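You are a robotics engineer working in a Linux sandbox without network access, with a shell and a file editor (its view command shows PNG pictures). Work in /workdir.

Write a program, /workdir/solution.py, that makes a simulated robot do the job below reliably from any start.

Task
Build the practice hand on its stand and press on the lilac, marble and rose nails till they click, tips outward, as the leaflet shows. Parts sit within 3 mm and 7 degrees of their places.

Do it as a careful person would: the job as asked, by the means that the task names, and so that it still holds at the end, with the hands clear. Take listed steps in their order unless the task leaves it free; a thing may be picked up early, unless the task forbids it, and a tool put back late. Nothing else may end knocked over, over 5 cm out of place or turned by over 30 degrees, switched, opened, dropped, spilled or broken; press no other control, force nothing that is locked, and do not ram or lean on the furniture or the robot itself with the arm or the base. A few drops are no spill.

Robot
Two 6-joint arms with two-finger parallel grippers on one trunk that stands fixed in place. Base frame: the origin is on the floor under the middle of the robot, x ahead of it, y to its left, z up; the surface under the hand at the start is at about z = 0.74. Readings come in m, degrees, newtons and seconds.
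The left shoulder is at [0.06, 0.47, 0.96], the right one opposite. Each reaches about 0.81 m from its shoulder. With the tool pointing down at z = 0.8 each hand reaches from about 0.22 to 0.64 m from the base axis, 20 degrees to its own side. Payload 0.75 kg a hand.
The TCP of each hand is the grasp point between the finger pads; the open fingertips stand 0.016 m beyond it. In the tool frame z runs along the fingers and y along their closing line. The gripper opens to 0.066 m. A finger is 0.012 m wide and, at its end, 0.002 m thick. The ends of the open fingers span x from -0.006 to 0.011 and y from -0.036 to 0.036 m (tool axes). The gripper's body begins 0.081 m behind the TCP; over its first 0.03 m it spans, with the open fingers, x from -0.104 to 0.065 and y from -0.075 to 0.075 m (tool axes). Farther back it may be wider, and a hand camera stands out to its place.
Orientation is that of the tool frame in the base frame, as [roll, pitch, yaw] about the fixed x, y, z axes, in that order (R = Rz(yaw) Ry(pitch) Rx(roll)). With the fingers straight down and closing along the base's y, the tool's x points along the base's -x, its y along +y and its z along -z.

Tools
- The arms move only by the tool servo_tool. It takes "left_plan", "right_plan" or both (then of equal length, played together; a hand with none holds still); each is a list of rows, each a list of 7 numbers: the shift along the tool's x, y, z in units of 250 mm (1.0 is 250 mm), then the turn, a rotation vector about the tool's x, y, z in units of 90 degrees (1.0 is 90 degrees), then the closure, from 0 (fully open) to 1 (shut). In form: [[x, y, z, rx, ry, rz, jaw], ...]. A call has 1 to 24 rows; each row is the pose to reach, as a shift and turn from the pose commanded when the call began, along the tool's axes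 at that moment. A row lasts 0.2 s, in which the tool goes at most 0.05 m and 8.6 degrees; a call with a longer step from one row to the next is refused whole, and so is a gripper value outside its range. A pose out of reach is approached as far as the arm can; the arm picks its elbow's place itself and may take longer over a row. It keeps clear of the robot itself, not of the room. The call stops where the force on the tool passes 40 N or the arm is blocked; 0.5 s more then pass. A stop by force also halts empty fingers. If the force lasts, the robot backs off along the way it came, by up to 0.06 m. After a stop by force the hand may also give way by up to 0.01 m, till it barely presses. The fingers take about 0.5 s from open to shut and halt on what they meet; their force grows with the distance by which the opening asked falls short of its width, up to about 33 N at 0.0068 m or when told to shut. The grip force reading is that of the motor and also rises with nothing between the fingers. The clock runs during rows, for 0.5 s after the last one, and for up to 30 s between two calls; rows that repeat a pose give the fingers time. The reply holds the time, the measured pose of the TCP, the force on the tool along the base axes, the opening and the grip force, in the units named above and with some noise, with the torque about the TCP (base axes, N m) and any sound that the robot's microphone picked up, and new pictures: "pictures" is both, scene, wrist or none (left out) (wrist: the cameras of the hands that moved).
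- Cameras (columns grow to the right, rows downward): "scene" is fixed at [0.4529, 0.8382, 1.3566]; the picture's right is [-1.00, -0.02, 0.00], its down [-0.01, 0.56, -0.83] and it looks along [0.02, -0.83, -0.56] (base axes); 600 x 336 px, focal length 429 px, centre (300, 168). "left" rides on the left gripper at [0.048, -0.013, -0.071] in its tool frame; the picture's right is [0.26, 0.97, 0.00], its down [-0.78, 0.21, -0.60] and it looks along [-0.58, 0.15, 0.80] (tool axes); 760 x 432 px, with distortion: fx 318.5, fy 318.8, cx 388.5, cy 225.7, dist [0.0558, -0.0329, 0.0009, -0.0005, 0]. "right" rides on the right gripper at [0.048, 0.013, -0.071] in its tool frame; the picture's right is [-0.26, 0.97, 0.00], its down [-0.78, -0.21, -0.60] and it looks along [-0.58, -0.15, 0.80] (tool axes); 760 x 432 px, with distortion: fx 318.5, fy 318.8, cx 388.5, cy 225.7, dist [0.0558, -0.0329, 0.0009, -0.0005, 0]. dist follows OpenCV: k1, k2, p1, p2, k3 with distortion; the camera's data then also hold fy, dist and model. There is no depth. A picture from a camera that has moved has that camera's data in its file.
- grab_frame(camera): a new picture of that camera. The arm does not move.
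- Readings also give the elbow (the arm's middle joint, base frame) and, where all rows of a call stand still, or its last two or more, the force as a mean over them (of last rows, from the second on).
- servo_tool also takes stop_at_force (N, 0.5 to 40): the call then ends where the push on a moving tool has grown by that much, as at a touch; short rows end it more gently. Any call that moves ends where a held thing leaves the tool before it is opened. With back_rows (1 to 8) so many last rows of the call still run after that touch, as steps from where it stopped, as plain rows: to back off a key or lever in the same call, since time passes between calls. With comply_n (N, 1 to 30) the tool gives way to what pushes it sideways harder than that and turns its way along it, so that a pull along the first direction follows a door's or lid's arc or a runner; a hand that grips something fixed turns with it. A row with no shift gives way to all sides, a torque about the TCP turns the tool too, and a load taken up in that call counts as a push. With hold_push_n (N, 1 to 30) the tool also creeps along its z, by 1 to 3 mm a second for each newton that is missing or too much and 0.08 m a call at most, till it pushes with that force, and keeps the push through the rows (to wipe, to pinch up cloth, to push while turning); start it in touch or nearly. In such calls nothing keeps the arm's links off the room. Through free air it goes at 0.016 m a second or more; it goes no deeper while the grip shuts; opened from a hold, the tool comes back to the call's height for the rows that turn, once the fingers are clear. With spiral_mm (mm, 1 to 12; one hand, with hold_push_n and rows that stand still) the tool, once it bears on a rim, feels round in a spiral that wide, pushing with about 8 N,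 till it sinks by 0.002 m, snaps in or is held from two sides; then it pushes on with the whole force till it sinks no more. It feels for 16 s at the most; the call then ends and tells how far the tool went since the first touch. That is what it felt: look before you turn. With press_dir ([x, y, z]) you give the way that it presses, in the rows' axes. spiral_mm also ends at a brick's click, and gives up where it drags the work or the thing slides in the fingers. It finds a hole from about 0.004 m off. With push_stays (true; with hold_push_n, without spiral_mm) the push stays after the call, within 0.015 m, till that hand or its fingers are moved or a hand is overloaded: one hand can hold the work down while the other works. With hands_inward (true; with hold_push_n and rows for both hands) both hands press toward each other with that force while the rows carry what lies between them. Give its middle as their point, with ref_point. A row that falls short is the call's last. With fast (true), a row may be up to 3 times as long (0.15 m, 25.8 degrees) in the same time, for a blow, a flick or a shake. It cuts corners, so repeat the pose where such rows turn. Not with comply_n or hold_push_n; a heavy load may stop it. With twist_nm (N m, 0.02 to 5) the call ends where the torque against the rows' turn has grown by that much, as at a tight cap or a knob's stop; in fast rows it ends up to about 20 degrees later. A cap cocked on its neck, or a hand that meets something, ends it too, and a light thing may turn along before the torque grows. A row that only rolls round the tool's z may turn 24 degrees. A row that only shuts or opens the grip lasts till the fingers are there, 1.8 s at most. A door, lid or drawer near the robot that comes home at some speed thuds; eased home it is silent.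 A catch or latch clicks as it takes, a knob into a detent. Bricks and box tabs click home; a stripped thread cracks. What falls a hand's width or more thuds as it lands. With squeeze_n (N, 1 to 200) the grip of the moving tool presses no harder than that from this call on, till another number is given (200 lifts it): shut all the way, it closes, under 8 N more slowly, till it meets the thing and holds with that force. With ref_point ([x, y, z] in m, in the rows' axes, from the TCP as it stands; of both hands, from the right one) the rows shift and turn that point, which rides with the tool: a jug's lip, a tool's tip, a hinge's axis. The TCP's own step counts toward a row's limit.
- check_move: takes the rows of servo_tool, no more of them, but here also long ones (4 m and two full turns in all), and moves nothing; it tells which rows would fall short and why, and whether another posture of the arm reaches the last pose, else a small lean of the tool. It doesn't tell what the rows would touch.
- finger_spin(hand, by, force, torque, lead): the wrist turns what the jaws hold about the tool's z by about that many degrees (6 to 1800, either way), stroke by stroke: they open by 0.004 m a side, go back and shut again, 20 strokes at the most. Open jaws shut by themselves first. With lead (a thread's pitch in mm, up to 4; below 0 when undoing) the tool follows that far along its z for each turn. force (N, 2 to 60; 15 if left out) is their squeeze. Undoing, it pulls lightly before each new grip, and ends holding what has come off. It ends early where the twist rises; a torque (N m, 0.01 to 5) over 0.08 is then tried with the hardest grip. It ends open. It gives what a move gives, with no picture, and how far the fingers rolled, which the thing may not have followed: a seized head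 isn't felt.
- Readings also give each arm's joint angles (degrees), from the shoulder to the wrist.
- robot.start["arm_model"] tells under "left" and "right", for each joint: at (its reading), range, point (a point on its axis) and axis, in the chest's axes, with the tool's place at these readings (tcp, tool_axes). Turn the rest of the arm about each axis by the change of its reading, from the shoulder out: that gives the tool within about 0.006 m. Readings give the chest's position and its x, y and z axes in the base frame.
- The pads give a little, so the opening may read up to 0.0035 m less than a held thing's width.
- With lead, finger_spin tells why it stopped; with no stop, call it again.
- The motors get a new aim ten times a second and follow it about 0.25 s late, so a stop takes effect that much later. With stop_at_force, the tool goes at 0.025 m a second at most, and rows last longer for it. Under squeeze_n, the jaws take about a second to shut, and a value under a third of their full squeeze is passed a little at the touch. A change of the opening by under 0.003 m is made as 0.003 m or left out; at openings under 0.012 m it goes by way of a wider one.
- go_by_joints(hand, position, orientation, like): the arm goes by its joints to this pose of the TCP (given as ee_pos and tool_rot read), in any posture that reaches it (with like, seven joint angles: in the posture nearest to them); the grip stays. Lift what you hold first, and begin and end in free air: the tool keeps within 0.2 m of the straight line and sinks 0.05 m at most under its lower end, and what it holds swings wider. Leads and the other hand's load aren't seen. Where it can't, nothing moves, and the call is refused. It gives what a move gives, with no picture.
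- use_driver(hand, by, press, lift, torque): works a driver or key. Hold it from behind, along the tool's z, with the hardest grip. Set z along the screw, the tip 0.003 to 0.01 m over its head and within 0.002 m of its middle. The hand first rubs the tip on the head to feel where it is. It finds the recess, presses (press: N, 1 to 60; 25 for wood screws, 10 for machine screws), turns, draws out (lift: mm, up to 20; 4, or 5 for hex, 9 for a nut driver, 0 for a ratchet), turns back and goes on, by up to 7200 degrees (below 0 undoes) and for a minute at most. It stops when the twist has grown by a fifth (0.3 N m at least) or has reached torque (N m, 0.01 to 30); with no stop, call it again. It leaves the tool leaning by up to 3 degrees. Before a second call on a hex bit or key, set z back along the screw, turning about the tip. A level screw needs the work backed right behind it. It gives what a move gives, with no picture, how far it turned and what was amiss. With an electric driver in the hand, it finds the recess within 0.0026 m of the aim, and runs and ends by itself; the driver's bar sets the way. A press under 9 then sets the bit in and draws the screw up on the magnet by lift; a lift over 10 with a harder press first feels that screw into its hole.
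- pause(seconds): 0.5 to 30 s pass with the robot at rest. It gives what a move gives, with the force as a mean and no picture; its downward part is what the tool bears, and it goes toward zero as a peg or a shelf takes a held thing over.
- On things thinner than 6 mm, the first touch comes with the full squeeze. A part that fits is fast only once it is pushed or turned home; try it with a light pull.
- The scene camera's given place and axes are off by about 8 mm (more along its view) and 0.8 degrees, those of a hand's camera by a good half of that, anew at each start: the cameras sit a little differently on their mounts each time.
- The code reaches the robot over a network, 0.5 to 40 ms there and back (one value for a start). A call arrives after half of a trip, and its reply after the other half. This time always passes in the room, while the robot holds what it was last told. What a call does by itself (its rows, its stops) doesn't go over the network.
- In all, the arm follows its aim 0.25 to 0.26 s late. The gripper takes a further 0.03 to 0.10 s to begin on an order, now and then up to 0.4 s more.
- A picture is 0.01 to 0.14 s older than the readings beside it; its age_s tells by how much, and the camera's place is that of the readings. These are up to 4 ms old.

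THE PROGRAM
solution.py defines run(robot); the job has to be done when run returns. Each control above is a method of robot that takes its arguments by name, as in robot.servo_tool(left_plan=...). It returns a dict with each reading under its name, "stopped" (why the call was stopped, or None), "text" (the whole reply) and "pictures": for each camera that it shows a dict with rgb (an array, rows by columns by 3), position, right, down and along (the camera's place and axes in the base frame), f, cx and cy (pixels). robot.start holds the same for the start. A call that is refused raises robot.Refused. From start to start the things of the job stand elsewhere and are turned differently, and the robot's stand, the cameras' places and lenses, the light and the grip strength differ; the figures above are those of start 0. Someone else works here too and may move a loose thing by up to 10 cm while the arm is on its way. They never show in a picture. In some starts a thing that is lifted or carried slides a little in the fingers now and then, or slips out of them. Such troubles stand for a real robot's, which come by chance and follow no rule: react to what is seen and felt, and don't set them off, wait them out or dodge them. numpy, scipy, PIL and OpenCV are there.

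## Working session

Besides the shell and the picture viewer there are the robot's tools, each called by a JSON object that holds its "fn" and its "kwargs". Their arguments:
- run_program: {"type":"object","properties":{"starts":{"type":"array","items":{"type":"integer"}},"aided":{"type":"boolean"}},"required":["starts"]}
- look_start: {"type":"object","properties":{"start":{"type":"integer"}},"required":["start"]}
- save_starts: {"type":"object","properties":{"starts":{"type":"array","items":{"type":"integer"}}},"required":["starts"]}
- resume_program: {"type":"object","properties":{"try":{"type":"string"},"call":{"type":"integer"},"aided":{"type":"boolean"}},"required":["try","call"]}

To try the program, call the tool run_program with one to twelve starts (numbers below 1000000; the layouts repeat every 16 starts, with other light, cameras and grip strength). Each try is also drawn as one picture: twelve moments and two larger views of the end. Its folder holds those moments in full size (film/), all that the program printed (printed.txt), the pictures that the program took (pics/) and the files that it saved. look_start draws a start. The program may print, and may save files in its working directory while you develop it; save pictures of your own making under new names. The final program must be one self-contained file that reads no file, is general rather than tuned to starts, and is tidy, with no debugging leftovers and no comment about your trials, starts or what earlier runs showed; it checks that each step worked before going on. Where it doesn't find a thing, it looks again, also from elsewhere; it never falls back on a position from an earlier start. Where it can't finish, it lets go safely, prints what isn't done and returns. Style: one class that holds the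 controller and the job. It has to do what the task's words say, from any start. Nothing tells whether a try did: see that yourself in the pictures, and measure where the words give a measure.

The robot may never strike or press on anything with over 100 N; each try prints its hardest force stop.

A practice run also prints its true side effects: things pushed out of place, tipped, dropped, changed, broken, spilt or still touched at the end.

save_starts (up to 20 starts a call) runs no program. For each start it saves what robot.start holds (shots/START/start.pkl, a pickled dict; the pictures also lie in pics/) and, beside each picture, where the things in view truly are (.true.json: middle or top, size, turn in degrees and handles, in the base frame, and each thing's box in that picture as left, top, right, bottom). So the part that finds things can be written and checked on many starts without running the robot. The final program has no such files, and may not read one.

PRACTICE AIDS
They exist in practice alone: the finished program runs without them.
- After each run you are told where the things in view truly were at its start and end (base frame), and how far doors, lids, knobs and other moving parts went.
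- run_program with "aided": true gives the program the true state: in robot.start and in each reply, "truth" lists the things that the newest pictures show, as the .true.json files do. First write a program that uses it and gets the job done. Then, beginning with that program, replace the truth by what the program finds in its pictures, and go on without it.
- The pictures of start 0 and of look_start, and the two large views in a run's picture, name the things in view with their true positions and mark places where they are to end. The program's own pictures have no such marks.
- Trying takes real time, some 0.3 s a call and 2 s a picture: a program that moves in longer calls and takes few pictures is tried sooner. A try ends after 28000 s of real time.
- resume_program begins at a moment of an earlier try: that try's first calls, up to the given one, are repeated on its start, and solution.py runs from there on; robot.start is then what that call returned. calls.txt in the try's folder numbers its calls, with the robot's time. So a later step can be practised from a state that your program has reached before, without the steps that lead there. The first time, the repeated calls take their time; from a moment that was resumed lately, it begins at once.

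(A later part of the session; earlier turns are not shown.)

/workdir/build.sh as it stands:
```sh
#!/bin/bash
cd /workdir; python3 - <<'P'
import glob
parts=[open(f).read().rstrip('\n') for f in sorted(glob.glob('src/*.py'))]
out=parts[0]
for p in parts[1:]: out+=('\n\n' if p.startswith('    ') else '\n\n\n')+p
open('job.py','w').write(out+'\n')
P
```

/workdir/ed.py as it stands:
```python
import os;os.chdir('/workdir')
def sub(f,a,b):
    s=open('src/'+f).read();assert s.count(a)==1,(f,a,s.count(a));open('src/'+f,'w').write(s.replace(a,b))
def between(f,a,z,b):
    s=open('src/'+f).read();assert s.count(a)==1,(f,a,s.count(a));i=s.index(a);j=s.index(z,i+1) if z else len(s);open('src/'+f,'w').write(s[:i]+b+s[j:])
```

```bash
cd /workdir && cat src/h_job.py
```

```text
    # ------------------------------------------------------------ the job

    def work(self):
        return list(self.steps.values())[1:]

    def survey(self):
        """Looks over the table from several sides with each hand, which also calibrates the arms."""
        views = []
        for arm in self.arms:
            self.calibrate_camera(self.view_of(arm, self.robot.start['pictures'][arm.name]))
        self.park(self.left)
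        for tour, arm in enumerate((self.right, self.left, self.right)):
            if tour == 2 and len(self.known()) >= len(self.things) - 1:
                break
            for x, y, distance, yaw, pitch in SURVEY:
                self.set_jaws(arm, 66 if yaw else 20)
                turn = spin('z', yaw * arm.side) @ spin('y', -pitch) @ DOWN
                self.travel(arm, self.aim_camera(arm, turn, (x, y * arm.side, TABLE), distance))
                views.append(self.snap(arm))
                self.calibrate_camera(views[-1])
                self.observe(views[-1])
                self.discover(views[-1])
            self.park(arm)
        for thing in self.known()[::-1]:
            if thing is not self.stand:
                self.rest(thing)
        self.fixtures += [(POST, self.where(thing)) for thing in self.known() if self.on_post(thing)]
        self.map_table(views)

    def find(self, kind):
        """The loose things of a kind; looks for a lost one where it was last, and if none is known all over the table."""
        def found():
            return [thing for thing in self.known() if thing.kind is kind and not any(step.thing is thing and step.done for step in self.work())]

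        places = list(product((0.33, 0.46, 0.58), (0.04, -0.12, -0.26, -0.4, 0.2, 0.36)))
        for last in [apply(T, kind.body.centre) for T in self.lost_at(kind)]:
            places.sort(key=lambda place: norm(place - last[:2]))
            for distance, yaw in (0.26, 0), (0.22, 80), (0.22, -60):
                if self.lost_at(kind):
                    self.inspect(last, distance, yaw)
        for thing in self.things:
            if not found() and kind.group == thing.kind.group == 'finger' and thing.parent is None and 0 <= self.trust_in(thing) < 1:
                self.identify(thing)
        for yaw, place in product((10, 80), places):
            if not found():
                self.inspect(place, 0.26, yaw)
        if not found():
            raise LookupError(f'no {kind.name} is to be seen')
        return found()

    def place_stand(self):
        """Pulls the stand nearer, by its key or a bare peg, if the work on it would be hard to reach."""
        self.find(STAND)
        move, T = self.best_stand_shift(), self.where(self.stand)
        if not move.any():
            return
        grips = STAND.grips + ([] if self.steps['cradle bar'].done else PEG_GRIPS)
        costs = sum(self.strains(self.stand, grips, at) for at in (T, pose(move) @ T)) + [grip.cost for grip in grips]
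        plan = self.cheapest(costs + [[20 * bool(arm.load)] for arm in self.arms], grips)
        if np.isinf(plan.cost):
            return
        if plan.arm.load:
            self.set_aside(plan.arm)
            return self.place_stand()
        self.grasp(self.stand, plan)
        self.move(plan.arm, pose(move * (1 + 0.005 / norm(move))) @ self.tool(plan.arm), 5)
        self.let_go(plan.arm)
        self.declare(self.stand, pose([*self.stand.T[:2, 3], TABLE]) @ spin('z', heading(self.stand.T)), FLAT / 2)
        self.review(plan.arm)

    def misfit(self, step, thing):
        """A part's shift (mm) and turn (degrees) from its seat."""
        return to_twist(inv(self.seat_of(step)) @ self.where(thing)) / spread(1, 1)

    def engaged(self, step, thing):
        """Whether a finger has its peg in its socket, or a nail lies on its finger."""
        off = self.misfit(step, thing)
        if step.kind.group == 'nail':
            return norm(off[:2]) < 8 and off[2] < 3
        return step.kind.group == 'finger' and -step.fit.depth + 2 < off[1] < 5 and norm(off[[0, 2]]) < 5 and norm(off[3:]) < 15

    def choose(self, step):
        """The loose part to use for a step, once it is clear what it is and how it lies, and the plan for taking it."""
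        for _ in range(6):
            things = self.find(step.kind)
            engaged = [thing for thing in things if self.engaged(step, thing)]
            strays = [thing for thing in things if step.kind.group in ('nail', 'cradle') and thing.last is not None]
            if strays:
                self.examine(strays[0])
                continue
            thing, plan = min(((thing, self.plan(step, thing)) for thing in engaged or things), key=lambda option: option[1].cost)
            if step.kind.group != 'finger' or engaged or thing.trust == 1:
                return thing, plan
            self.identify(thing)
        raise Setback(f'the {step.kind.name} cannot be made out')

    def fetch(self, step):
        """Takes the part for a step in a grip that can fit it, by way of a free spot if need be."""
        for _ in range(4):
            thing, plan = self.choose(step)
            if np.isinf(plan.cost):
                self.push_out(thing)
                raise Setback(f'the {thing.kind.name} could not be gripped as it lay')
            low = self.lies_flat(thing)
            self.grasp(thing, plan)
            if low:
                self.draw_out(plan.arm)
            if plan.then:
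                self.pass_over(thing, plan)
                return plan.then.arm
            if plan.put is None:
                return plan.arm
            self.put_down(plan.arm, plan.put)
        raise Setback(f'the {step.kind.name} does not come to lie as it should')

    def station(self, step, arm, offset):
        """The tool pose that has the held part this far (mm) from its seat."""
        return self.seat_of(step) @ shift(*offset) @ inv(arm.load.T)

    def align(self, step, arm, offset, across, along, tries):
        """Brings the engaging point of the held part to a station, to so many millimetres across and along its way."""
        return self.settle(arm, self.station(step, arm, offset), apply(arm.load.T, np.array(step.fit.point) * MM),
                           np.where(step.fit.out, along, across), self.seat_of(step)[:3, :3], tries)

    def work_in_sight(self):
        return any(thing.seen for thing in (self.stand, *self.family(self.stand)))

    def watch(self, arm, play=0.0):
        """Looks at the held part and the stand, which may have slid by so many millimetres."""
        self.loosen(self.stand, spread((play, play, 0), (0, 0, play / 2)))
        self.look(arm)
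        if not self.work_in_sight():
            raise Setback('the stand is not where it was')
        if arm.load.seen is False and arm.load.shown > 0.27:
            raise Setback(f'the {arm.load.kind.name} is not in the jaws as it was')

    def present(self, step, arm):
        """Carries the held part to the last station before its seat."""
        self.rise(arm, 15)
        self.look(arm)
        if np.isinf(self.strain(arm, self.station(step, arm, step.fit.way[1]), arm.width, self.obstacles(arm.load))):
            self.set_aside(arm, step)
            raise Setback(f'the {step.kind.name} cannot be fitted as it lies in the jaws')
        for finger in self.family(self.stand):
            if finger.kind.group == 'finger':
                self.loosen(finger, FINGER_PLAY, shift(y=8))
        seen = False
        for go, offset, play in zip((self.travel, self.move), step.fit.way, (1, 0)):
            go(arm, self.station(step, arm, offset))
            self.watch(arm, play)
            seen = seen or step.on.thing.seen
        if step.kind.group == 'nail' and not seen:
            raise Setback(f'the {step.on.name} is not where it was')

    def gap(self, step, thing):
        """How far (mm) a part still has to go along its way."""
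        off = self.misfit(step, thing)
        return (off[:3] + np.cross(off[3:] * DEG, step.fit.point)) @ step.fit.out

    def enter(self, step, arm):
        """Feels the held part into the mouth of its seat."""
        out, depth = step.fit.out, step.fit.depth
        for a, b in ((0, 0), (0, 0), (0, 1), (1, 0)) if step.failures % 2 == 0 else ((0, 0), (0, 0), (0, -1), (-1, 0)):
            aside = 1.1 * np.array([a, b * abs(out[2]), b * abs(out[1])])
            aside[2] += self.align(step, arm, out * (depth + 2) + aside, 0.5, 1, 10) * (1 - out[2])
            self.move(arm, self.station(step, arm, out * (depth - 2.5) + aside), 3)
            self.align(step, arm, out * (depth - 2.5) + aside, 0.6, 2, 3)
            self.move(arm, self.station(step, arm, out * (depth - 8)), 3)
            self.watch(arm, 2.5)
            if self.gap(step, arm.load) < depth - 4.2:
                return
            self.move(arm, self.station(step, arm, out * (depth + 2)), 3)
            self.watch(arm, 0.5)
        self.move(arm, self.station(step, arm, step.fit.way[1]))
        raise Setback(f'the {step.name} did not go in')

    def slide_in(self, step, arm):
        """Slides the held cradle bar, palm or finger into its seat."""
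        if not self.engaged(step, arm.load):
            self.present(step, arm)
            self.enter(step, arm)
        for _ in range(3):
            self.move(arm, self.station(step, arm, -step.fit.out), 3)
            if step.kind is CRADLE:
                self.bear_down(arm, self.station(step, arm, (0, 0, 0)), 10)
                self.relax(arm)
            self.watch(arm, 1.5)
            if self.gap(step, arm.load) < 1:
                break
        self.let_go(arm, step.on.thing)
        self.loosen(step.thing, spread(1, 2))

    def lay_on(self, step, arm):
        """Lays the held nail on its finger; it is let go only right over the middle, as it would glance off elsewhere."""
        nail, finger = arm.load, step.on.thing
        self.present(step, arm)
        for round_ in range(6):
            self.align(step, arm, NAIL_RELEASE, np.array([0.45, 0.75, 0]), 1, 8)
            self.loosen(finger, FINGER_PLAY / 2, shift(y=8))
            self.watch(arm)
            off = self.misfit(step, nail) - np.r_[NAIL_RELEASE, 0, 0, 0]
            if (finger.seen or round_ > 1) and np.all(np.abs(off) < np.array([0.6, 0.8, 1.1, 4, 4, 2.5]) * (1 + round_ / 12)):
                break
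        else:
            raise Setback(f'the {step.name} does not come to hang over its finger')
        self.let_go(arm, finger, 15)
        self.loosen(finger, FINGER_PULL, shift(y=8))
        flat = shift(*nail.T[:2, 3] / MM, step.seat[2, 3] / MM + NAIL_PROUD) @ spin('z', heading(nail.T))
        self.declare(nail, flat, spread((1, 1, 0.3), (1, 1, 5)), finger)

    def look_on_finger(self, step):
        """Looks whether a nail that has gone missing lies on the finger that it was meant for."""
        finger, play = step.on.thing, spread((2, 3, 1), (3, 3, 10))
        for yaw in 20, -50:
            nail = next((thing for thing in self.things if thing.kind is step.kind and thing.T is None), None)
            if nail is None:
                return
            self.loosen(finger, FINGER_PULL, shift(y=8))
            view = self.inspect(self.seat_of(step)[:3, 3], 0.2, yaw)
            if view and nail.T is None and finger.T is not None:
                poses = [step.seat @ shift(z=NAIL_PROUD) @ spin('z', turn) for turn in range(0, 360, 30)]
                best = max((self.try_pose(view, nail, nail.kind, T, play, finger) for T in poses), key=SCORE)
                if best.score > 0.6:
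                    self.declare(nail, best.fitted, play / 2, finger)
                    self.observe(view)
                    step.thing, nail.last = nail, None

    def hold_palm(self, arm, palm, hold):
        """Holds the palm down, as a push on a fingertip would lever it off its key."""
        self.set_jaws(arm, 66)
        self.travel(arm, above(self.where(palm) @ hold, 30))
        self.look(arm)
        self.set_jaws(arm, 0)
        goal = self.where(palm) @ hold
        self.move(arm, above(goal, 3), 5)
        self.settle(arm, above(goal, 1), TIP[:3, 3], (2, 2, 1.5), tries=4)
        self.bear_down(arm, goal, 26)

    def press_on(self, step):
        """Presses on the laid nail with shut jaws till it clicks."""
        nail, plan = step.thing, self.plan_press(step.thing)
        if np.isinf(plan.cost):
            raise Setback(f'the {step.name} cannot be pressed as the stand is placed')
        arm, helper = plan.arm, self.other(plan.arm)
        self.used[arm.name, id(plan.press)] += 1
        if norm(to_twist(inv(self.tool(arm)) @ plan.tool) / spread(30, 8)) > 1:
            self.park(helper)
            self.travel(arm, above(plan.tool, 18))
            self.look(arm)
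        self.hold_palm(helper, nail.parent.parent, plan.hold.T)
        self.set_jaws(arm, 0)
        self.move(arm, above(self.pressing_pose(nail, plan.tool), 6))
        self.loosen(self.stand, spread((0.7, 0.7, 0), (0, 0, 0.3)))
        self.look(arm)
        if abs(self.misfit(step, nail)[5]) > 6:
            raise Setback(f'the {step.name} lies askew')
        goal, axes = self.pressing_pose(nail, plan.tool), self.where(nail)[:3, :3]
        edge, inward = lowest_corner(goal), axes[:, 1]
        self.settle(arm, above(goal, 1), edge, (0.7, 0.9, 1), axes)
        self.move(arm, above(goal, -2), 3)
        # a push that wandered outward would draw the finger from its socket
        lead = (apply(self.tool(arm), edge) - apply(goal, edge)) @ inward + 1.8 * MM
        self.bear_down(arm, pose(lead * inward) @ goal, 37, lambda: self.clicks)
        if self.clicks:
            step.done, nail.T = True, nail.T @ shift(z=-NAIL_PROUD)
        for hand in arm, helper:
            self.rise(hand, 25)
            self.set_jaws(hand, 66)
        self.park(helper)
        if not self.clicks:
            if step.failures % 2:
                nail.last = self.where(nail)
                self.undo(step)
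            raise Setback(f'the {step.name} did not click')

    def sits(self, step, tolerance=2.5):
        """Whether a part was seen in its seat, as far as the last look showed it."""
        off = self.misfit(step, step.thing)
        middle = off[:3] + np.cross(off[3:] * DEG, step.kind.body.centre / MM)
        return step.thing.seen is not False and norm(middle) < tolerance and norm(off[3:]) < 5

    def install(self, step):
        """Fits a part and makes sure that it sits; a nail that already lies in its place is only pressed on."""
        self.clicks = 0
        if step.kind.group == 'nail' and step.failures:
            self.look_on_finger(step)
        if not (step.thing and step.thing.parent is step.on.thing and step.thing.seen and self.sits(step)):
            self.undo(step)
            if not any(later.done for later in self.work()[1:]) and not any(arm.load and arm.load.kind is PALM for arm in self.arms):
                self.place_stand()
            arm = next((arm for arm in self.arms if arm.load), None) or self.fetch(step)
            step.thing = arm.load
            if step.kind.group == 'nail':
                self.lay_on(step, arm)
            else:
                self.slide_in(step, arm)
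            self.loosen(self.stand, spread((1, 1, 0), (0, 0, 0.5)))
            self.look_at_seat(arm, step)
            if not self.sits(step):
                self.review(arm)
                if not self.sits(step):
                    raise Setback(f'the {step.name} does not sit in its place')
        if step.kind.group == 'nail':
            self.press_on(step)
        step.done = True
        self.trust_seat(step)

    def trust_seat(self, step):
        """Takes in that a part in its seat has little play."""
        A, noise = np.zeros((6, len(self.doubt))), np.diag(step.fit.play ** 2)
        A[:, step.thing.slots] = np.eye(6)
        self.correct(A, inv(noise), solve(noise, to_twist(inv(step.thing.T) @ step.seat)), 0)

    def undo(self, step):
        """Takes a part as loose again."""
        thing, step.thing, step.done = step.thing, None, False
        if thing and thing.parent is step.on.thing:
            self.hand_over(thing, None)
            if thing.seen is False:
                self.lose(thing)

    def review(self, arm=None, yaw=45):
        """Looks at the stand and all that is on it from farther away."""
        if self.stand.T is not None:
            self.loosen(self.stand, FLAT / 3)
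            for thing in self.family(self.stand):
                self.loosen(thing, spread(0.7, 1))
            self.inspect(apply(self.where(self.stand), (0, -0.03, 0)), 0.24, yaw, arm)
            if self.stand.seen is False and self.stand.shown > 0.6 or not self.work_in_sight():
                self.lose(self.stand)
        self.find(STAND)

    def audit(self, arm=None, yaw=45):
        """Reviews the work; a fitted part that three looks from different sides miss has left its seat."""
        missed = [step for step in self.work() if step.done]
        for turn in (0, -50, 45):
            if missed or not turn:
                self.review(arm, yaw + turn)
                missed = [step for step in missed if not step.thing.seen and (turn or step.thing.seen is False and step.thing.shown > 0.4)]
        for step in missed[::-1]:
            if not (step.kind.group == 'nail' and any(step.on is other for other in missed)):
                self.undo(step)

    def recover(self, step):
        """Gets both hands clear after a setback; keeps a part in the jaws only for a second try."""
        if step.on and step.kind.group == 'nail' and self.clicks:
            step.done = True
        for arm in sorted(self.arms, key=lambda arm: apply(self.tool(arm), TIP[:3, 3])[0]):
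            self.relax(arm)
            if arm.load is self.stand:
                self.let_go(arm)
            elif arm.load and self.engaged(step, arm.load):
                self.let_go(arm)
            elif apply(self.tool(arm), TIP[:3, 3])[2] < TABLE + 0.075:
                self.rise(arm, 30)
        for arm in self.arms:
            if arm.load and (arm.load.seen is False or step.failures % 3 == 0):
                self.park(self.other(arm))
                self.set_aside(arm, step)
        self.audit()

    def next_step(self):
        return next((step for step in self.work() if not step.done), None)

    def attempt(self, step, action):
        """Tries something till it works or another step has become due, up to a limit."""
        due, troubled = self.next_step(), False
        self.used.clear()
        while step.failures < 12 and self.reply['t'] < PATIENCE:
            try:
                if troubled:
                    self.recover(step)
                if self.next_step() is due:
                    action()
                return
            except Setback as trouble:
                print(f'{step.name}: {trouble}')
                step.failures += 1
                troubled = True
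        raise LookupError(f'the {step.name} could not be put in place')

    def check(self, tolerance):
        """Looks the finished hand over with each camera; a finger that has crept out by so many millimetres is fitted again."""
        fingers = [step for step in self.work() if step.kind.group == 'finger']
        for step in fingers:
            self.loosen(step.thing, spread((0.3, 2.5, 0.3), 0.5))
        for arm in self.arms:
            self.audit(arm, 20)
        for step in fingers:
            if step.done and step.on.done and not self.sits(step, tolerance):
                self.undo(step)

    def build(self):
        for tolerance in 2.4, 2.8, 3.2:
            while step := self.next_step():
                self.attempt(step, lambda: self.install(step))
            self.attempt(self.steps['stand'], lambda: self.check(tolerance))
            if not self.next_step():
                break

    def withdraw(self, arm):
        """Lays down what a hand still holds and takes it clear of the work."""
        for _ in range(3):
            try:
                self.relax(arm)
                if arm.load:
                    self.set_aside(arm)
                return self.park(arm)
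            except Setback as trouble:
                print(trouble)

    def run(self):
        try:
            self.attempt(self.steps['stand'], self.survey)
            self.build()
        except LookupError as trouble:
            print(trouble)
        finally:
            for arm in self.arms:
                self.withdraw(arm)
        missing = [step.name for step in self.work() if not step.done]
        print('Not done: ' + ', '.join(missing) if missing else 'The hand is built and all five nails have clicked.')
```

```bash
cd /workdir && cat src/d_arm.py
```

```text
    # ------------------------------------------------------------ arm model

    def make_arm(self, name, side):
        start = self.robot.start
        model = start['arm_model'][name]
        chest = np.array(start['chest position'])
        axes = np.array(model['axis'])[JOINTS]
        tool = Rotation.from_matrix(np.array(model['tool_axes']).T).as_matrix()
        camera = Rotation.from_matrix(np.array([[0.2564 * side, 0.9666, 0], [-0.7757, 0.2058 * side, -0.5967],
                                                [-0.5765, 0.1529 * side, 0.8026]]).T).as_matrix()
        return Bag(name=name, side=side, at=np.array(model['at'])[JOINTS] * DEG,
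                   limits=np.array(model['range'])[JOINTS] * DEG, points=np.array(model['point'])[JOINTS] + chest,
                   axes=axes / norm(axes, axis=1)[:, None], tool=pose(model['tcp'] + chest, tool),
                   mount=pose((0.0483, -0.0126 * side, -0.0708), camera), errors=np.zeros(len(ARM_SPREAD)),
                   q=None, aim=None, jaw=0.0, push=0, load=None, tint=None)

    def chain(self, arm, q):
        """The tool's pose as it is read at these joint angles, and its Jacobian in the base frame."""
        T, axes, points = np.eye(4), [], []
        for axis, point, angle in zip(arm.axes, arm.points, q - arm.at):
            axes.append(T[:3, :3] @ axis)
            points.append(apply(T, point))
            R = rotation(axis * angle)
            T = T @ pose(point - R @ point, R)
        T = T @ arm.tool
        axes = np.array(axes)
        return T, np.vstack([np.cross(axes, T[:3, 3] - np.array(points)).T, axes.T])

    def leverage(self, T, J):
        """How far each joint lifts the weight of the hand."""
        return J[2] + np.cross(J[3:].T, -0.12 * T[:3, 2])[:, 2]

    def error_basis(self, T, J):
        """How joint offsets, a tool offset, sag and local play move the true tool, as twists in its own frame."""
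        own = np.kron(np.eye(2), T[:3, :3].T) @ J
        return np.c_[own, np.eye(6), (own * self.leverage(T, J))[:, [1, 2, 4]], np.eye(6), np.zeros((6, 6))]

    def true_chain(self, arm, q):
        T, J = self.chain(arm, q)
        return T @ from_twist(self.error_basis(T, J) @ arm.errors), J

    def tool(self, arm):
        return self.true_chain(arm, arm.q)[0]

    def miss(self, T, goal):
        return np.r_[goal[:3, 3] - T[:3, 3], Rotation.from_matrix(goal[:3, :3] @ T[:3, :3].T).as_rotvec()]

    def joints_for(self, arm, goal, seed=None):
        """Joint angles that bring the true tool to the goal, or None."""
        wrist = apply(goal, WRIST) - arm.points[1]
        if norm(wrist) > REACH + 0.012:
            return None
        q = seed
        if q is None:
            bearing = np.arctan2(wrist[1], wrist[0])
            bend = np.arccos(min(norm(wrist) / 0.606, 0.99))
            q = np.array([-arm.side * bearing, np.pi / 2 - bend, 2 * bend, 0, np.pi / 2 - bend, 0])
            q[5] = to_twist(inv(self.chain(arm, q)[0]) @ goal)[5] * np.sign(arm.axes[5] @ arm.tool[:3, 2])
        for _ in range(25):
            T, J = self.true_chain(arm, q)
            error = self.miss(T, goal)
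            if norm(error) < 2e-5:
                break
            step = solve(J.T @ J + 1e-5 * np.eye(6), J.T @ error)
            q = q + step * min(1, 0.4 / np.abs(step).max())
        else:
            return None
        if seed is None:
            q[5] = (q[5] + np.pi) % (2 * np.pi) - np.pi
        inside = np.all((q > arm.limits[:, 0] + 4 * DEG) & (q < arm.limits[:, 1] - 4 * DEG))
        return q if inside and q[2] > 14 * DEG and q[4] > 10 * DEG else None

    def dead_band(self, arm, q):
        """Middle and half width of the range of (command - angle) within which friction holds each joint."""
        lever = -self.leverage(*self.chain(arm, q))
        middle = np.array([0, -0.03 - 2.95 * lever[1], -1.1 * lever[2], 0, 0, 0])
        half = np.array([0.13, 0.45 + 1.42 * lever[1], 0.45, 0.2, 0.25, 0.15])
        return middle * DEG, half * DEG

    # ------------------------------------------------------------ arm motion

    def take_readings(self, reply):
        self.reply = reply
        self.clicks += any(line.startswith('heard') and ('snap' in line or 'click' in line) for line in reply['text'].splitlines())
        for arm in self.arms:
            read = pose(reply[arm.name + '_ee_pos'],
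                        Rotation.from_euler('xyz', reply[arm.name + '_tool_rot'], degrees=True).as_matrix())
            q = np.array(reply[arm.name + '_joint angles'])[JOINTS] * DEG
            T, J = self.chain(arm, q)
            weight = spread(0.1, 0.04) ** -2
            q += solve(J.T * weight @ J + np.eye(6) / (0.05 * DEG) ** 2, J.T * weight @ self.miss(T, read))
            if arm.q is not None:
                self.forget_play(arm, np.exp(-norm(q - arm.q) / (40 * DEG)))
            arm.q = q
            arm.width = reply[arm.name + '_gripper_width'] / MM
            if arm.aim is None:
                arm.aim = arm.q + self.dead_band(arm, arm.q)[0]

    def send(self, arm, aims, **options):
        """Commands joint angles, one row each."""
        back = inv(self.chain(arm, arm.aim)[0])
        scale = np.repeat([0.25, np.pi / 2], 3)
        rows = [[*map(float, to_twist(back @ self.chain(arm, q)[0]) / scale), float(arm.jaw)] for q in aims]
        try:
            reply = self.robot.servo_tool(**{arm.name + '_plan': rows}, **options)
        except self.robot.Refused as refusal:
            raise Setback(f'a move was refused: {refusal}') from refusal
        self.take_readings(reply)
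        arm.aim = arm.q if reply['stopped'] or 'out of reach' in reply['text'] else aims[-1]
        if arm.load and arm.jaw == 1 and (arm.width < 2 or 'left the tool' in (reply['stopped'] or '')):
            thing, arm.load = arm.load, None
            self.lose(thing)
            raise Setback(f'the {thing.kind.name} slipped out')
        if reply['stopped']:
            raise Setback(f'the {arm.name} hand was stopped')
        return reply

    def drive(self, arm, path):
        """Runs through joint angles, adding to each command what friction takes from it; notes if it then bears on something."""
        self.relax(arm)
        before, way = arm.q, np.zeros(6)
        offset = arm.aim - arm.q - self.dead_band(arm, arm.q)[0]
        moved = np.abs(np.array(path) - arm.q).max(0) > 0.01 * DEG
        aims = []
        for q in path:
            way = np.where(np.abs(q - before) > 0.01 * DEG, np.sign(q - before), way)
            middle, half = self.dead_band(arm, q)
            if not aims:
                aims.append(arm.q + self.dead_band(arm, arm.q)[0] + offset + 0.8 * way * half)
            aims.append(q + middle + offset + way * half)
            before = q
        aims += [aims[-1]] * 2 + [before + middle + offset]
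        aims = self.short_steps(arm, aims)
        while len(aims) > 24:
            self.send(arm, aims[:20])
            aims = aims[20:]
        push = self.send(arm, aims)[arm.name + '_ft_force'][2]
        if push > TOUCH:
            arm.push = push
        else:
            arm.aim = np.where(moved, arm.q + self.dead_band(arm, arm.q)[0], arm.aim)

    def short_steps(self, arm, aims):
        """Splits rows that would go farther than a row may."""
        rows, last = [], arm.aim
        for q in aims:
            step = self.miss(self.chain(arm, last)[0], self.chain(arm, q)[0])
            n = int(max(norm(step[:3]) / 0.046, norm(step[3:]) / (8 * DEG))) + 1
            rows += [last + (q - last) * k / n for k in range(1, n + 1)]
            last = q
        return rows

    def straight(self, arm, q0, q1, step):
        """Joint angles along a straight line of the tool, in steps of so many millimetres."""
        T0, T1 = self.true_chain(arm, q0)[0], self.true_chain(arm, q1)[0]
        n = int(max(norm(T1[:3, 3] - T0[:3, 3]) / (step * MM), np.abs(q1 - q0).max() / (7 * DEG))) + 1
        path = []
        for share in np.arange(1, n) / n:
            q = q0 + (q1 - q0) * share
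            T = self.true_chain(arm, q)[0]
            T[:3, 3] = T0[:3, 3] + (T1[:3, 3] - T0[:3, 3]) * share
            exact = self.joints_for(arm, T, q)
            path.append(q if exact is None else exact)
        return path + [q1]

    def move(self, arm, goal, step=6):
        """Moves the true tool straight to a pose."""
        q = self.joints_for(arm, goal, arm.q)
        if q is None:
            raise Setback('out of reach')
        self.drive(arm, self.straight(arm, arm.q, q, step))

    def settle(self, arm, goal, point=(0, 0, 0), within=(0.5, 0.5, 1.0), frame=np.eye(3), tries=12):
        """Brings a point that rides with the tool to its place, to so many millimetres along the frame's axes.

        It goes no lower than where it touches something, and tells how far that is above the place (mm).
        """
        weight = 1 / spread(within, 1.5)
        turn = np.kron(np.eye(2), frame.T)
        raised = 0
        for _ in range(tries):
            if arm.push:
                self.relax(arm)
                raised = max(raised, (apply(self.tool(arm), point) - apply(goal, point))[2] / MM + 0.3)
            T, J = self.true_chain(arm, arm.q)
            error = self.miss(T, goal)
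            error[:3] = apply(above(goal, raised), point) - apply(T, point)
            error = weight * (turn @ error)
            if np.abs(error).max() < 1:
                break
            J[:3] += np.cross(J[3:].T, T[:3, :3] @ point).T
            J = weight[:, None] * (turn @ J)
            options = []
            for count in range(1, 7):
                for chosen in map(list, combinations(range(6), count)):
                    step = np.zeros(6)
                    step[chosen] = np.linalg.lstsq(J[:, chosen], error, rcond=None)[0]
                    options.append((norm(error - J @ step) ** 2 + norm(J[:, chosen] * JITTER[chosen]) ** 2, step))
            left, step = min(options, key=lambda option: option[0])
            if left > 0.9 * error @ error and np.abs(error).max() < 1.6:
                break
            self.drive(arm, [arm.q + step / max(1, np.abs(step).max() / (6 * DEG))])
        if norm(apply(above(goal, raised), point) - apply(self.tool(arm), point)) > 6 * MM:
            raise Setback(f'the {arm.name} hand does not get to its place')
        return raised

    def press(self, arm, goal, point, force):
        """Bears down by so many newtons more with a point that rides with the tool, keeping it over its place."""
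        T, J = self.true_chain(arm, arm.q)
        level = self.joints_for(arm, above(goal, (apply(T, point) - apply(goal, point))[2] / MM), arm.q)
        step = np.zeros(6) if level is None else 0.5 * (level - arm.q)
        kick = 0.5 * self.dead_band(arm, arm.q)[1] * np.sign(step) * (np.abs(step) > 0.05 * DEG)
        step += J.T @ np.r_[0, 0, -1, np.cross(T[:3, :3] @ point, (0, 0, -1))] * force / STIFFNESS
        reply = self.send(arm, [arm.aim + step * k / 3 + kick for k in (1, 2, 3, 3, 3)] + [arm.aim + step])
        arm.push = max(reply[arm.name + '_ft_force'][2], 1)

    def bear_down(self, arm, goal, force, till=lambda: False):
        """Lowers the fingertips over their place till they bear on something with this force, or till told."""
        point = lowest_corner(goal)
        for _ in range(6 + force // 3):
            if arm.push > force - 1.5 or till():
                break
            if (apply(goal, point) - apply(self.tool(arm), point))[2] > 8 * MM:
                raise Setback(f'the {arm.name} hand finds nothing to press on')
            self.press(arm, goal, point, np.clip(0.7 * (force - arm.push), 2, 3 if arm.push < 4 else 6))

    def relax(self, arm):
        """Takes a push off without moving."""
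        if arm.push:
            arm.push, step = 0, arm.q + self.dead_band(arm, arm.q)[0] - arm.aim
            self.send(arm, self.short_steps(arm, [arm.aim + step * k / 4 for k in (1, 2, 3, 4)]))

    def set_jaws(self, arm, width):
        """Opens the jaws to so many millimetres; 0 grips."""
        jaw = float(np.clip(1 - width / 66, 0, 1))
        if jaw != arm.jaw:
            arm.jaw = jaw
            self.send(arm, [arm.aim], squeeze_n=200)
            if width == 0 or arm.width < min(width, 66) - 4:
                self.send(arm, [arm.aim] * 2)
            if 10 < arm.width < min(width, 66) - 4:
                # jaws that are wedged between things would lift them
                self.set_jaws(arm, arm.width - 4)

    def slacken(self, arm, force):
        """Squeezes with no more than this force till the jaws are set anew."""
        self.send(arm, [arm.aim] * 4, squeeze_n=force)

    def release(self, arm, width):
        """Opens from a slack grip, as the pads would flick a light part away from a hard one."""
        arm.load = None
        with suppress(Setback):
            self.slacken(arm, 2)
        self.set_jaws(arm, width)
```

```bash
cd /workdir && cat src/a_base.py src/c_head.py src/b5_steps.py; cat an13.py; cat an9.py
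```

```text
"""Builds the practice hand on its stand and presses the five nails on."""
from collections import Counter
from contextlib import suppress
from itertools import combinations, product
from operator import attrgetter
from types import SimpleNamespace as Bag

import cv2
import numpy as np
from numpy.linalg import inv, norm, solve
from scipy.spatial import ConvexHull
from scipy.spatial.distance import cdist
from scipy.spatial.transform import Rotation
from scipy.special import expit

MM = 0.001
DEG = np.pi / 180
TABLE = 0.74


# ---------------------------------------------------------------- poses

def pose(place=(0, 0, 0), turn=None):
    T = np.eye(4)
    T[:3, 3] = place
    if turn is not None:
        T[:3, :3] = turn
    return T


def shift(x=0.0, y=0.0, z=0.0):
    """A shift given in millimetres."""
    return pose(np.array([x, y, z]) * MM)


def rotation(vector):
    return cv2.Rodrigues(np.array(vector, float))[0]


def spin(axis, degrees):
    return pose(turn=rotation(np.eye(3)['xyz'.index(axis)] * degrees * DEG))


def from_twist(v):
    return pose(v[:3], rotation(v[3:]))


def to_twist(T):
    return np.r_[T[:3, 3], Rotation.from_matrix(T[:3, :3]).as_rotvec()]


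def adjoint(T):
    """Carries a twist from the frame T into the frame that T is given in."""
    R = T[:3, :3]
    return np.block([[R, np.cross(T[:3, 3], R.T).T], [np.zeros((3, 3)), R]])


def apply(T, points):
    return np.asarray(points) @ T[:3, :3].T + T[:3, 3]


def heading(T):
    return np.degrees(np.arctan2(T[1, 0], T[0, 0]))


def above(T, mm):
    return shift(z=mm) @ T


def spread(mm, degrees):
    """Standard deviations of a twist from millimetres and degrees."""
    return np.r_[np.broadcast_to(mm, 3) * MM, np.broadcast_to(degrees, 3) * DEG]


DOWN = spin('y', 180)
# ---------------------------------------------------------------- the robot

JOINTS = [0, 1, 3, 4, 5, 6]
REACH = 0.590
STIFFNESS = np.array([3, 3.3, 6.6, 0.4, 1.0, 0.14]) / DEG
JITTER = np.array([0.06, 0.14, 0.2, 0.17, 0.2, 0.15]) * DEG
WOBBLE = spread(0.5, 0.2)
ARM_SPREAD = np.r_[np.array([2, 1.5, 1.5, 3, 3, 3]) * DEG, spread(2, 0.5), 0.03, 0.03, 0.03, WOBBLE, spread(5, 0.5)]
MODEL_SPREAD = spread(0.1, 0.1)
TOUCH = 7
# the front and the top of the robot's own platform, which the hands keep clear of
PLATFORM = np.array([0.185, 0.85])
PRESS_DEPTH = 35
RELAY_COST = 8
# seconds after which no further try is begun
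PATIENCE = 6000
SCORE, COST = attrgetter('score'), attrgetter('cost')
# x, y on the arm's own side, distance, heading and pitch of the first looks
SURVEY = ((0.46, 0.03, 0.28, -45, 5), (0.44, 0.21, 0.30, 0, -20), (0.54, 0.21, 0.28, -10, -10),
          (0.43, 0.29, 0.27, -75, -15), (0.45, 0.15, 0.26, 60, -10))
GROUPS = 'stand', 'palm', 'cradle', 'finger', 'nail'


class Setback(Exception):
    """A step did not work out and has to be begun again."""


class HandBuilder:
    def __init__(self, robot):
        self.robot = robot
        self.left, self.right = self.arms = self.make_arm('left', 1), self.make_arm('right', -1)
        self.things = [Bag(kind=kind, T=None, parent=None, last=None, seen=None, hit=0, trust=0, shown=0) for kind in KINDS]
        self.stand = self.things[0]
        end = 0
        for item, size in [(arm, len(ARM_SPREAD)) for arm in self.arms] + [(thing, 6) for thing in self.things]:
            item.slots = np.arange(end, end + size)
            end += size
        self.doubt = np.diag(np.r_[ARM_SPREAD, ARM_SPREAD, np.zeros(6 * len(KINDS))] ** 2)
        self.steps = {'stand': Bag(name='stand', thing=self.stand, on=None, done=True, failures=0)}
        for name, kind, on, seat in STEPS:
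            self.steps[name] = Bag(name=name, kind=kind, on=self.steps[on], seat=seat, fit=FITS[kind.group],
                                   thing=None, done=False, failures=0)
        self.table_edge = self.leaflet = None
        self.fixtures = []
        self.clicks = 0
        self.used = Counter()
        self.take_readings(robot.start)
# ---------------------------------------------------------------- the leaflet's steps (mm)

def finger_seat(angle):
    return shift(0, 22.9, 12) @ spin('z', angle) @ shift(y=-88.3)


def nail_seat(finger):
    return shift(0, 5.1 - finger.length, 2.8)


# how a finger may move in its socket, and how it may when jaws have brushed it
FINGER_PLAY = spread((0.1, 0.5, 0.1), (0.1, 0.3, 1.5))
FINGER_PULL = spread((0.1, 4, 0.1), (0.1, 0.3, 1.5))
NAIL_SQUEEZE = 8
NAIL_TOP = np.array([0, 2.7, 5.2]) * MM
# how far over its seat a nail lies before it has clicked, and where it is let go
NAIL_PROUD = 1.5
NAIL_RELEASE = np.array([0, -1.2, 5.9])

# name, kind of part, what it goes on, its seat in the frame of that
STEPS = (
    ('cradle bar', CRADLE, 'stand', shift(-10, -68.2, 8.8)),
    ('palm', PALM, 'stand', shift(-10.3, 27.8, 23.0)),
    ('middle finger', LONG, 'palm', finger_seat(7)),
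    ('index finger', MEDIUM, 'palm', finger_seat(21)),
    ('ring finger', MEDIUM, 'palm', finger_seat(-7)),
    ('little finger', SHORT, 'palm', finger_seat(-21)),
    ('thumb', THUMB, 'palm', shift(47.3, -18.6, 12) @ spin('z', 52)),
    ('middle nail', MARBLE, 'middle finger', nail_seat(LONG)),
    ('ring nail', MARBLE, 'ring finger', nail_seat(MEDIUM)),
    ('index nail', LILAC, 'index finger', nail_seat(MEDIUM)),
    ('little nail', LILAC, 'little finger', nail_seat(SHORT)),
    ('thumb nail', ROSY, 'thumb', nail_seat(THUMB)),
)

# out: the way that a part comes off; depth: how far it engages; point: where it engages; way: stations before the seat;
# play: how loosely it sits
FITS = {
    'cradle': Bag(out=np.array([0, 0, 1]), depth=8.3, point=(0, 0, 0), way=((0, 0, 28), (0, 0, 13)), play=spread(0.4, 0.5)),
    'palm': Bag(out=np.array([0, 0, 1]), depth=14.5, point=(0, -7, 0), way=((0, 0, 34), (0, 0, 19)), play=spread(0.4, (0.5, 0.5, 1))),
    'finger': Bag(out=np.array([0, -1, 0]), depth=17.3, point=(0, 17, 0), way=((0, -25, 18), (0, -22, 3)),
                  play=spread((0.4, 2, 0.4), (0.5, 1.5, 1.5))),
    'nail': Bag(out=np.array([0, 0, 1]), depth=1, point=(0, 0, 0), way=((0, -3, 22), (0, -2.5, 10)), play=spread(1, 2)),
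}
from dv import *
rows=[]
for run in sorted(sum((glob.glob('runs/%s*'%a) for a in sys.argv[1:]),[])):
    F=forces(run[5:]);pics=sorted(int(p[-8:-4]) for p in glob.glob(run+'/s[01]*.pkl'));G=[]
    for i,c in enumerate(F):
        if 'press_on' in c.who and 'bear_down' in c.who and 'hold_palm' not in c.who:
            if G and i-G[-1][-1]==1: G[-1].append(i)
            else: G.append([i])
    def load_(n):
        s,h,p,tr=pickle.load(open(run+'/s%04d.pkl'%n,'rb'));return undump(s),tr or []
    for g in G:
        n0=[n for n in pics if n<F[g[0]].n][-1];b,tr=load_(n0);st=b.next_step();N=b.where(st.thing)[:3,:3];arm=F[g[0]].arm
        m=b.middle(st.on.thing);pm=b.middle(b.steps['palm'].thing)
        def rel(ns):
            f=p=None
            for n in ns:
                tr=load_(n)[1]
                f=f if f is not None else next((np.array(t['centre']) for t in tr if 'practice' in t['name'] and norm(t['centre']-m)<0.009),None)
                p=p if p is not None else next((np.array(t['centre']) for t in tr if t['name']=='practice palm'),None)
                if f is not None and p is not None: return N.T@f*1e3,N.T@p*1e3
        r0,r1=rel([n for n in pics if n<=n0][::-1][:3]),rel([n for n in pics if n>F[g[-1]].n][:16])
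        if r0 is None or r1 is None: continue
        at=lambda c:N.T@apply(c.tool,lowest_corner(c.tool))*1e3
        seq=[c for c in F[g[0]-2:g[-1]+3] if c.arm==arm];o=at(seq[0])
        rows.append((st.name,arm,(r1[0]-r0[0])[1],(r1[1]-r0[1])[1],[(at(c)-o)[1] for c in seq],[c.f[2] for c in seq],[(N.T@np.array(c.f))[1] for c in seq],run[-3:],[(at(c)-o)[2] for c in seq]))
pickle.dump(rows,open('creep.pkl','wb'))
for name in sorted({r[:2] for r in rows}):
    A=[r for r in rows if r[:2]==name];print(name,len(A),'finger %.1f sd %.1f palm %.1f'%(np.mean([r[2] for r in A]),np.std([r[2] for r in A]),np.mean([r[3] for r in A])),'tool y: touch %.1f click %.1f relax %.1f'%tuple(np.mean([r[4][k] for r in A]) for k in (1,-3,-2)))
print('corr',np.corrcoef([r[2] for r in rows],[r[4][-3]-r[4][1] for r in rows])[0,1],np.corrcoef([r[2] for r in rows],[r[4][-2]-r[4][-3] for r in rows])[0,1],np.corrcoef([r[2] for r in rows],[max(r[5]) for r in rows])[0,1])
for r in sorted(rows,key=lambda r:r[2])[:10]: print(r[7],r[0][:6],r[1][0],'%.1f %.1f'%r[2:4],' '.join('%.1f,%.1f(%.0f)'%x for x in zip(r[4],r[8],r[5])))
from dv import *
import sys
def wrap(a): return (a+180)%360-180
def rel(tr,p):
    if not tr: return None
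    ns=[t for t in tr if 'nail' in t['name'] and norm(np.array(t['centre'])-p)<0.012]
    if not ns: return None
    n=ns[0];fs=[t for t in tr if ('finger' in t['name'] or 'thumb' in t['name']) and 'board' not in t['name'] and t['centre'][2]>0.77]
    def side(f):
        d=np.array(n['centre'][:2])-f['centre'][:2];a=np.radians(f['yaw']);return abs(d@[np.cos(a),np.sin(a)])
    fs=[f for f in fs if side(f)<0.006]
    if not fs: return None
    f=min(fs,key=side);return wrap(n['yaw']-f['yaw'])
for run in sorted(glob.glob('runs/%s*'%sys.argv[1])):
    F=forces(run[5:]);pics=sorted(int(p[-8:-4]) for p in glob.glob(run+'/s0*.pkl')+glob.glob(run+'/s1*.pkl'))
    G=[]
    for c in F:
        if 'press_on' in c.who and 'bear_down' in c.who and 'hold_palm' not in c.who:
            if G and c.n-G[-1][-1].n==1: G[-1].append(c)
            else: G.append([c])
    for g in G:
        p=apply(g[0].tool,TIP[:3,3]);tr=lambda n:pickle.load(open(run+'/s%04d.pkl'%n,'rb'))[3]
        before=[r for r in (rel(tr(n),p) for n in [n for n in pics if n<g[0].n][-3:]) if r is not None]
        after=[r for r in (rel(tr(n),p) for n in [n for n in pics if n>g[-1].n][:14]) if r is not None]
        s,h,pp,_=pickle.load(open(run+'/s%04d.pkl'%[n for n in pics if n<g[0].n][-1],'rb'));b=undump(s);st=b.next_step();N=b.where(st.thing)[:3,:3]
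        d=[N.T@(apply(c.tool,lowest_corner(c.tool))-apply(g[0].tool,lowest_corner(g[0].tool)))*1e3 for c in g]
        tw_=[to_twist(g[0].tool[:3,:3] is None or pose(np.zeros(3),c.tool[:3,:3]@g[0].tool[:3,:3].T))[5]/DEG for c in g]
        print(run[-3:],g[0].n,st.name[:6],g[0].arm[0],'z',(N.T@g[0].tool[:3,2])[:2]*57,'n%d F%.0f'%(len(g),max(c.f[2] for c in g)),'slide',d[-1][:2],'max %.1f'%max(norm(x[:2]) for x in d),'twist %.1f'%tw_[-1],'yaw',before[-1:],'->',after[:1],'STOP' if g[-1].stopped else '')
```

```bash
cd /workdir && python3 - <<'P'
from ed import *
sub('h_job.py','(1 + round_ / 12)','(1 + round_ / 10)')
P
./build.sh && cp -r src src_v15 && cp devrun.py solution.py && python3 -c "import job" && df -h /workdir | tail -1
```

```text
/dev/vda        252G  8.6G   73G  11% /
```

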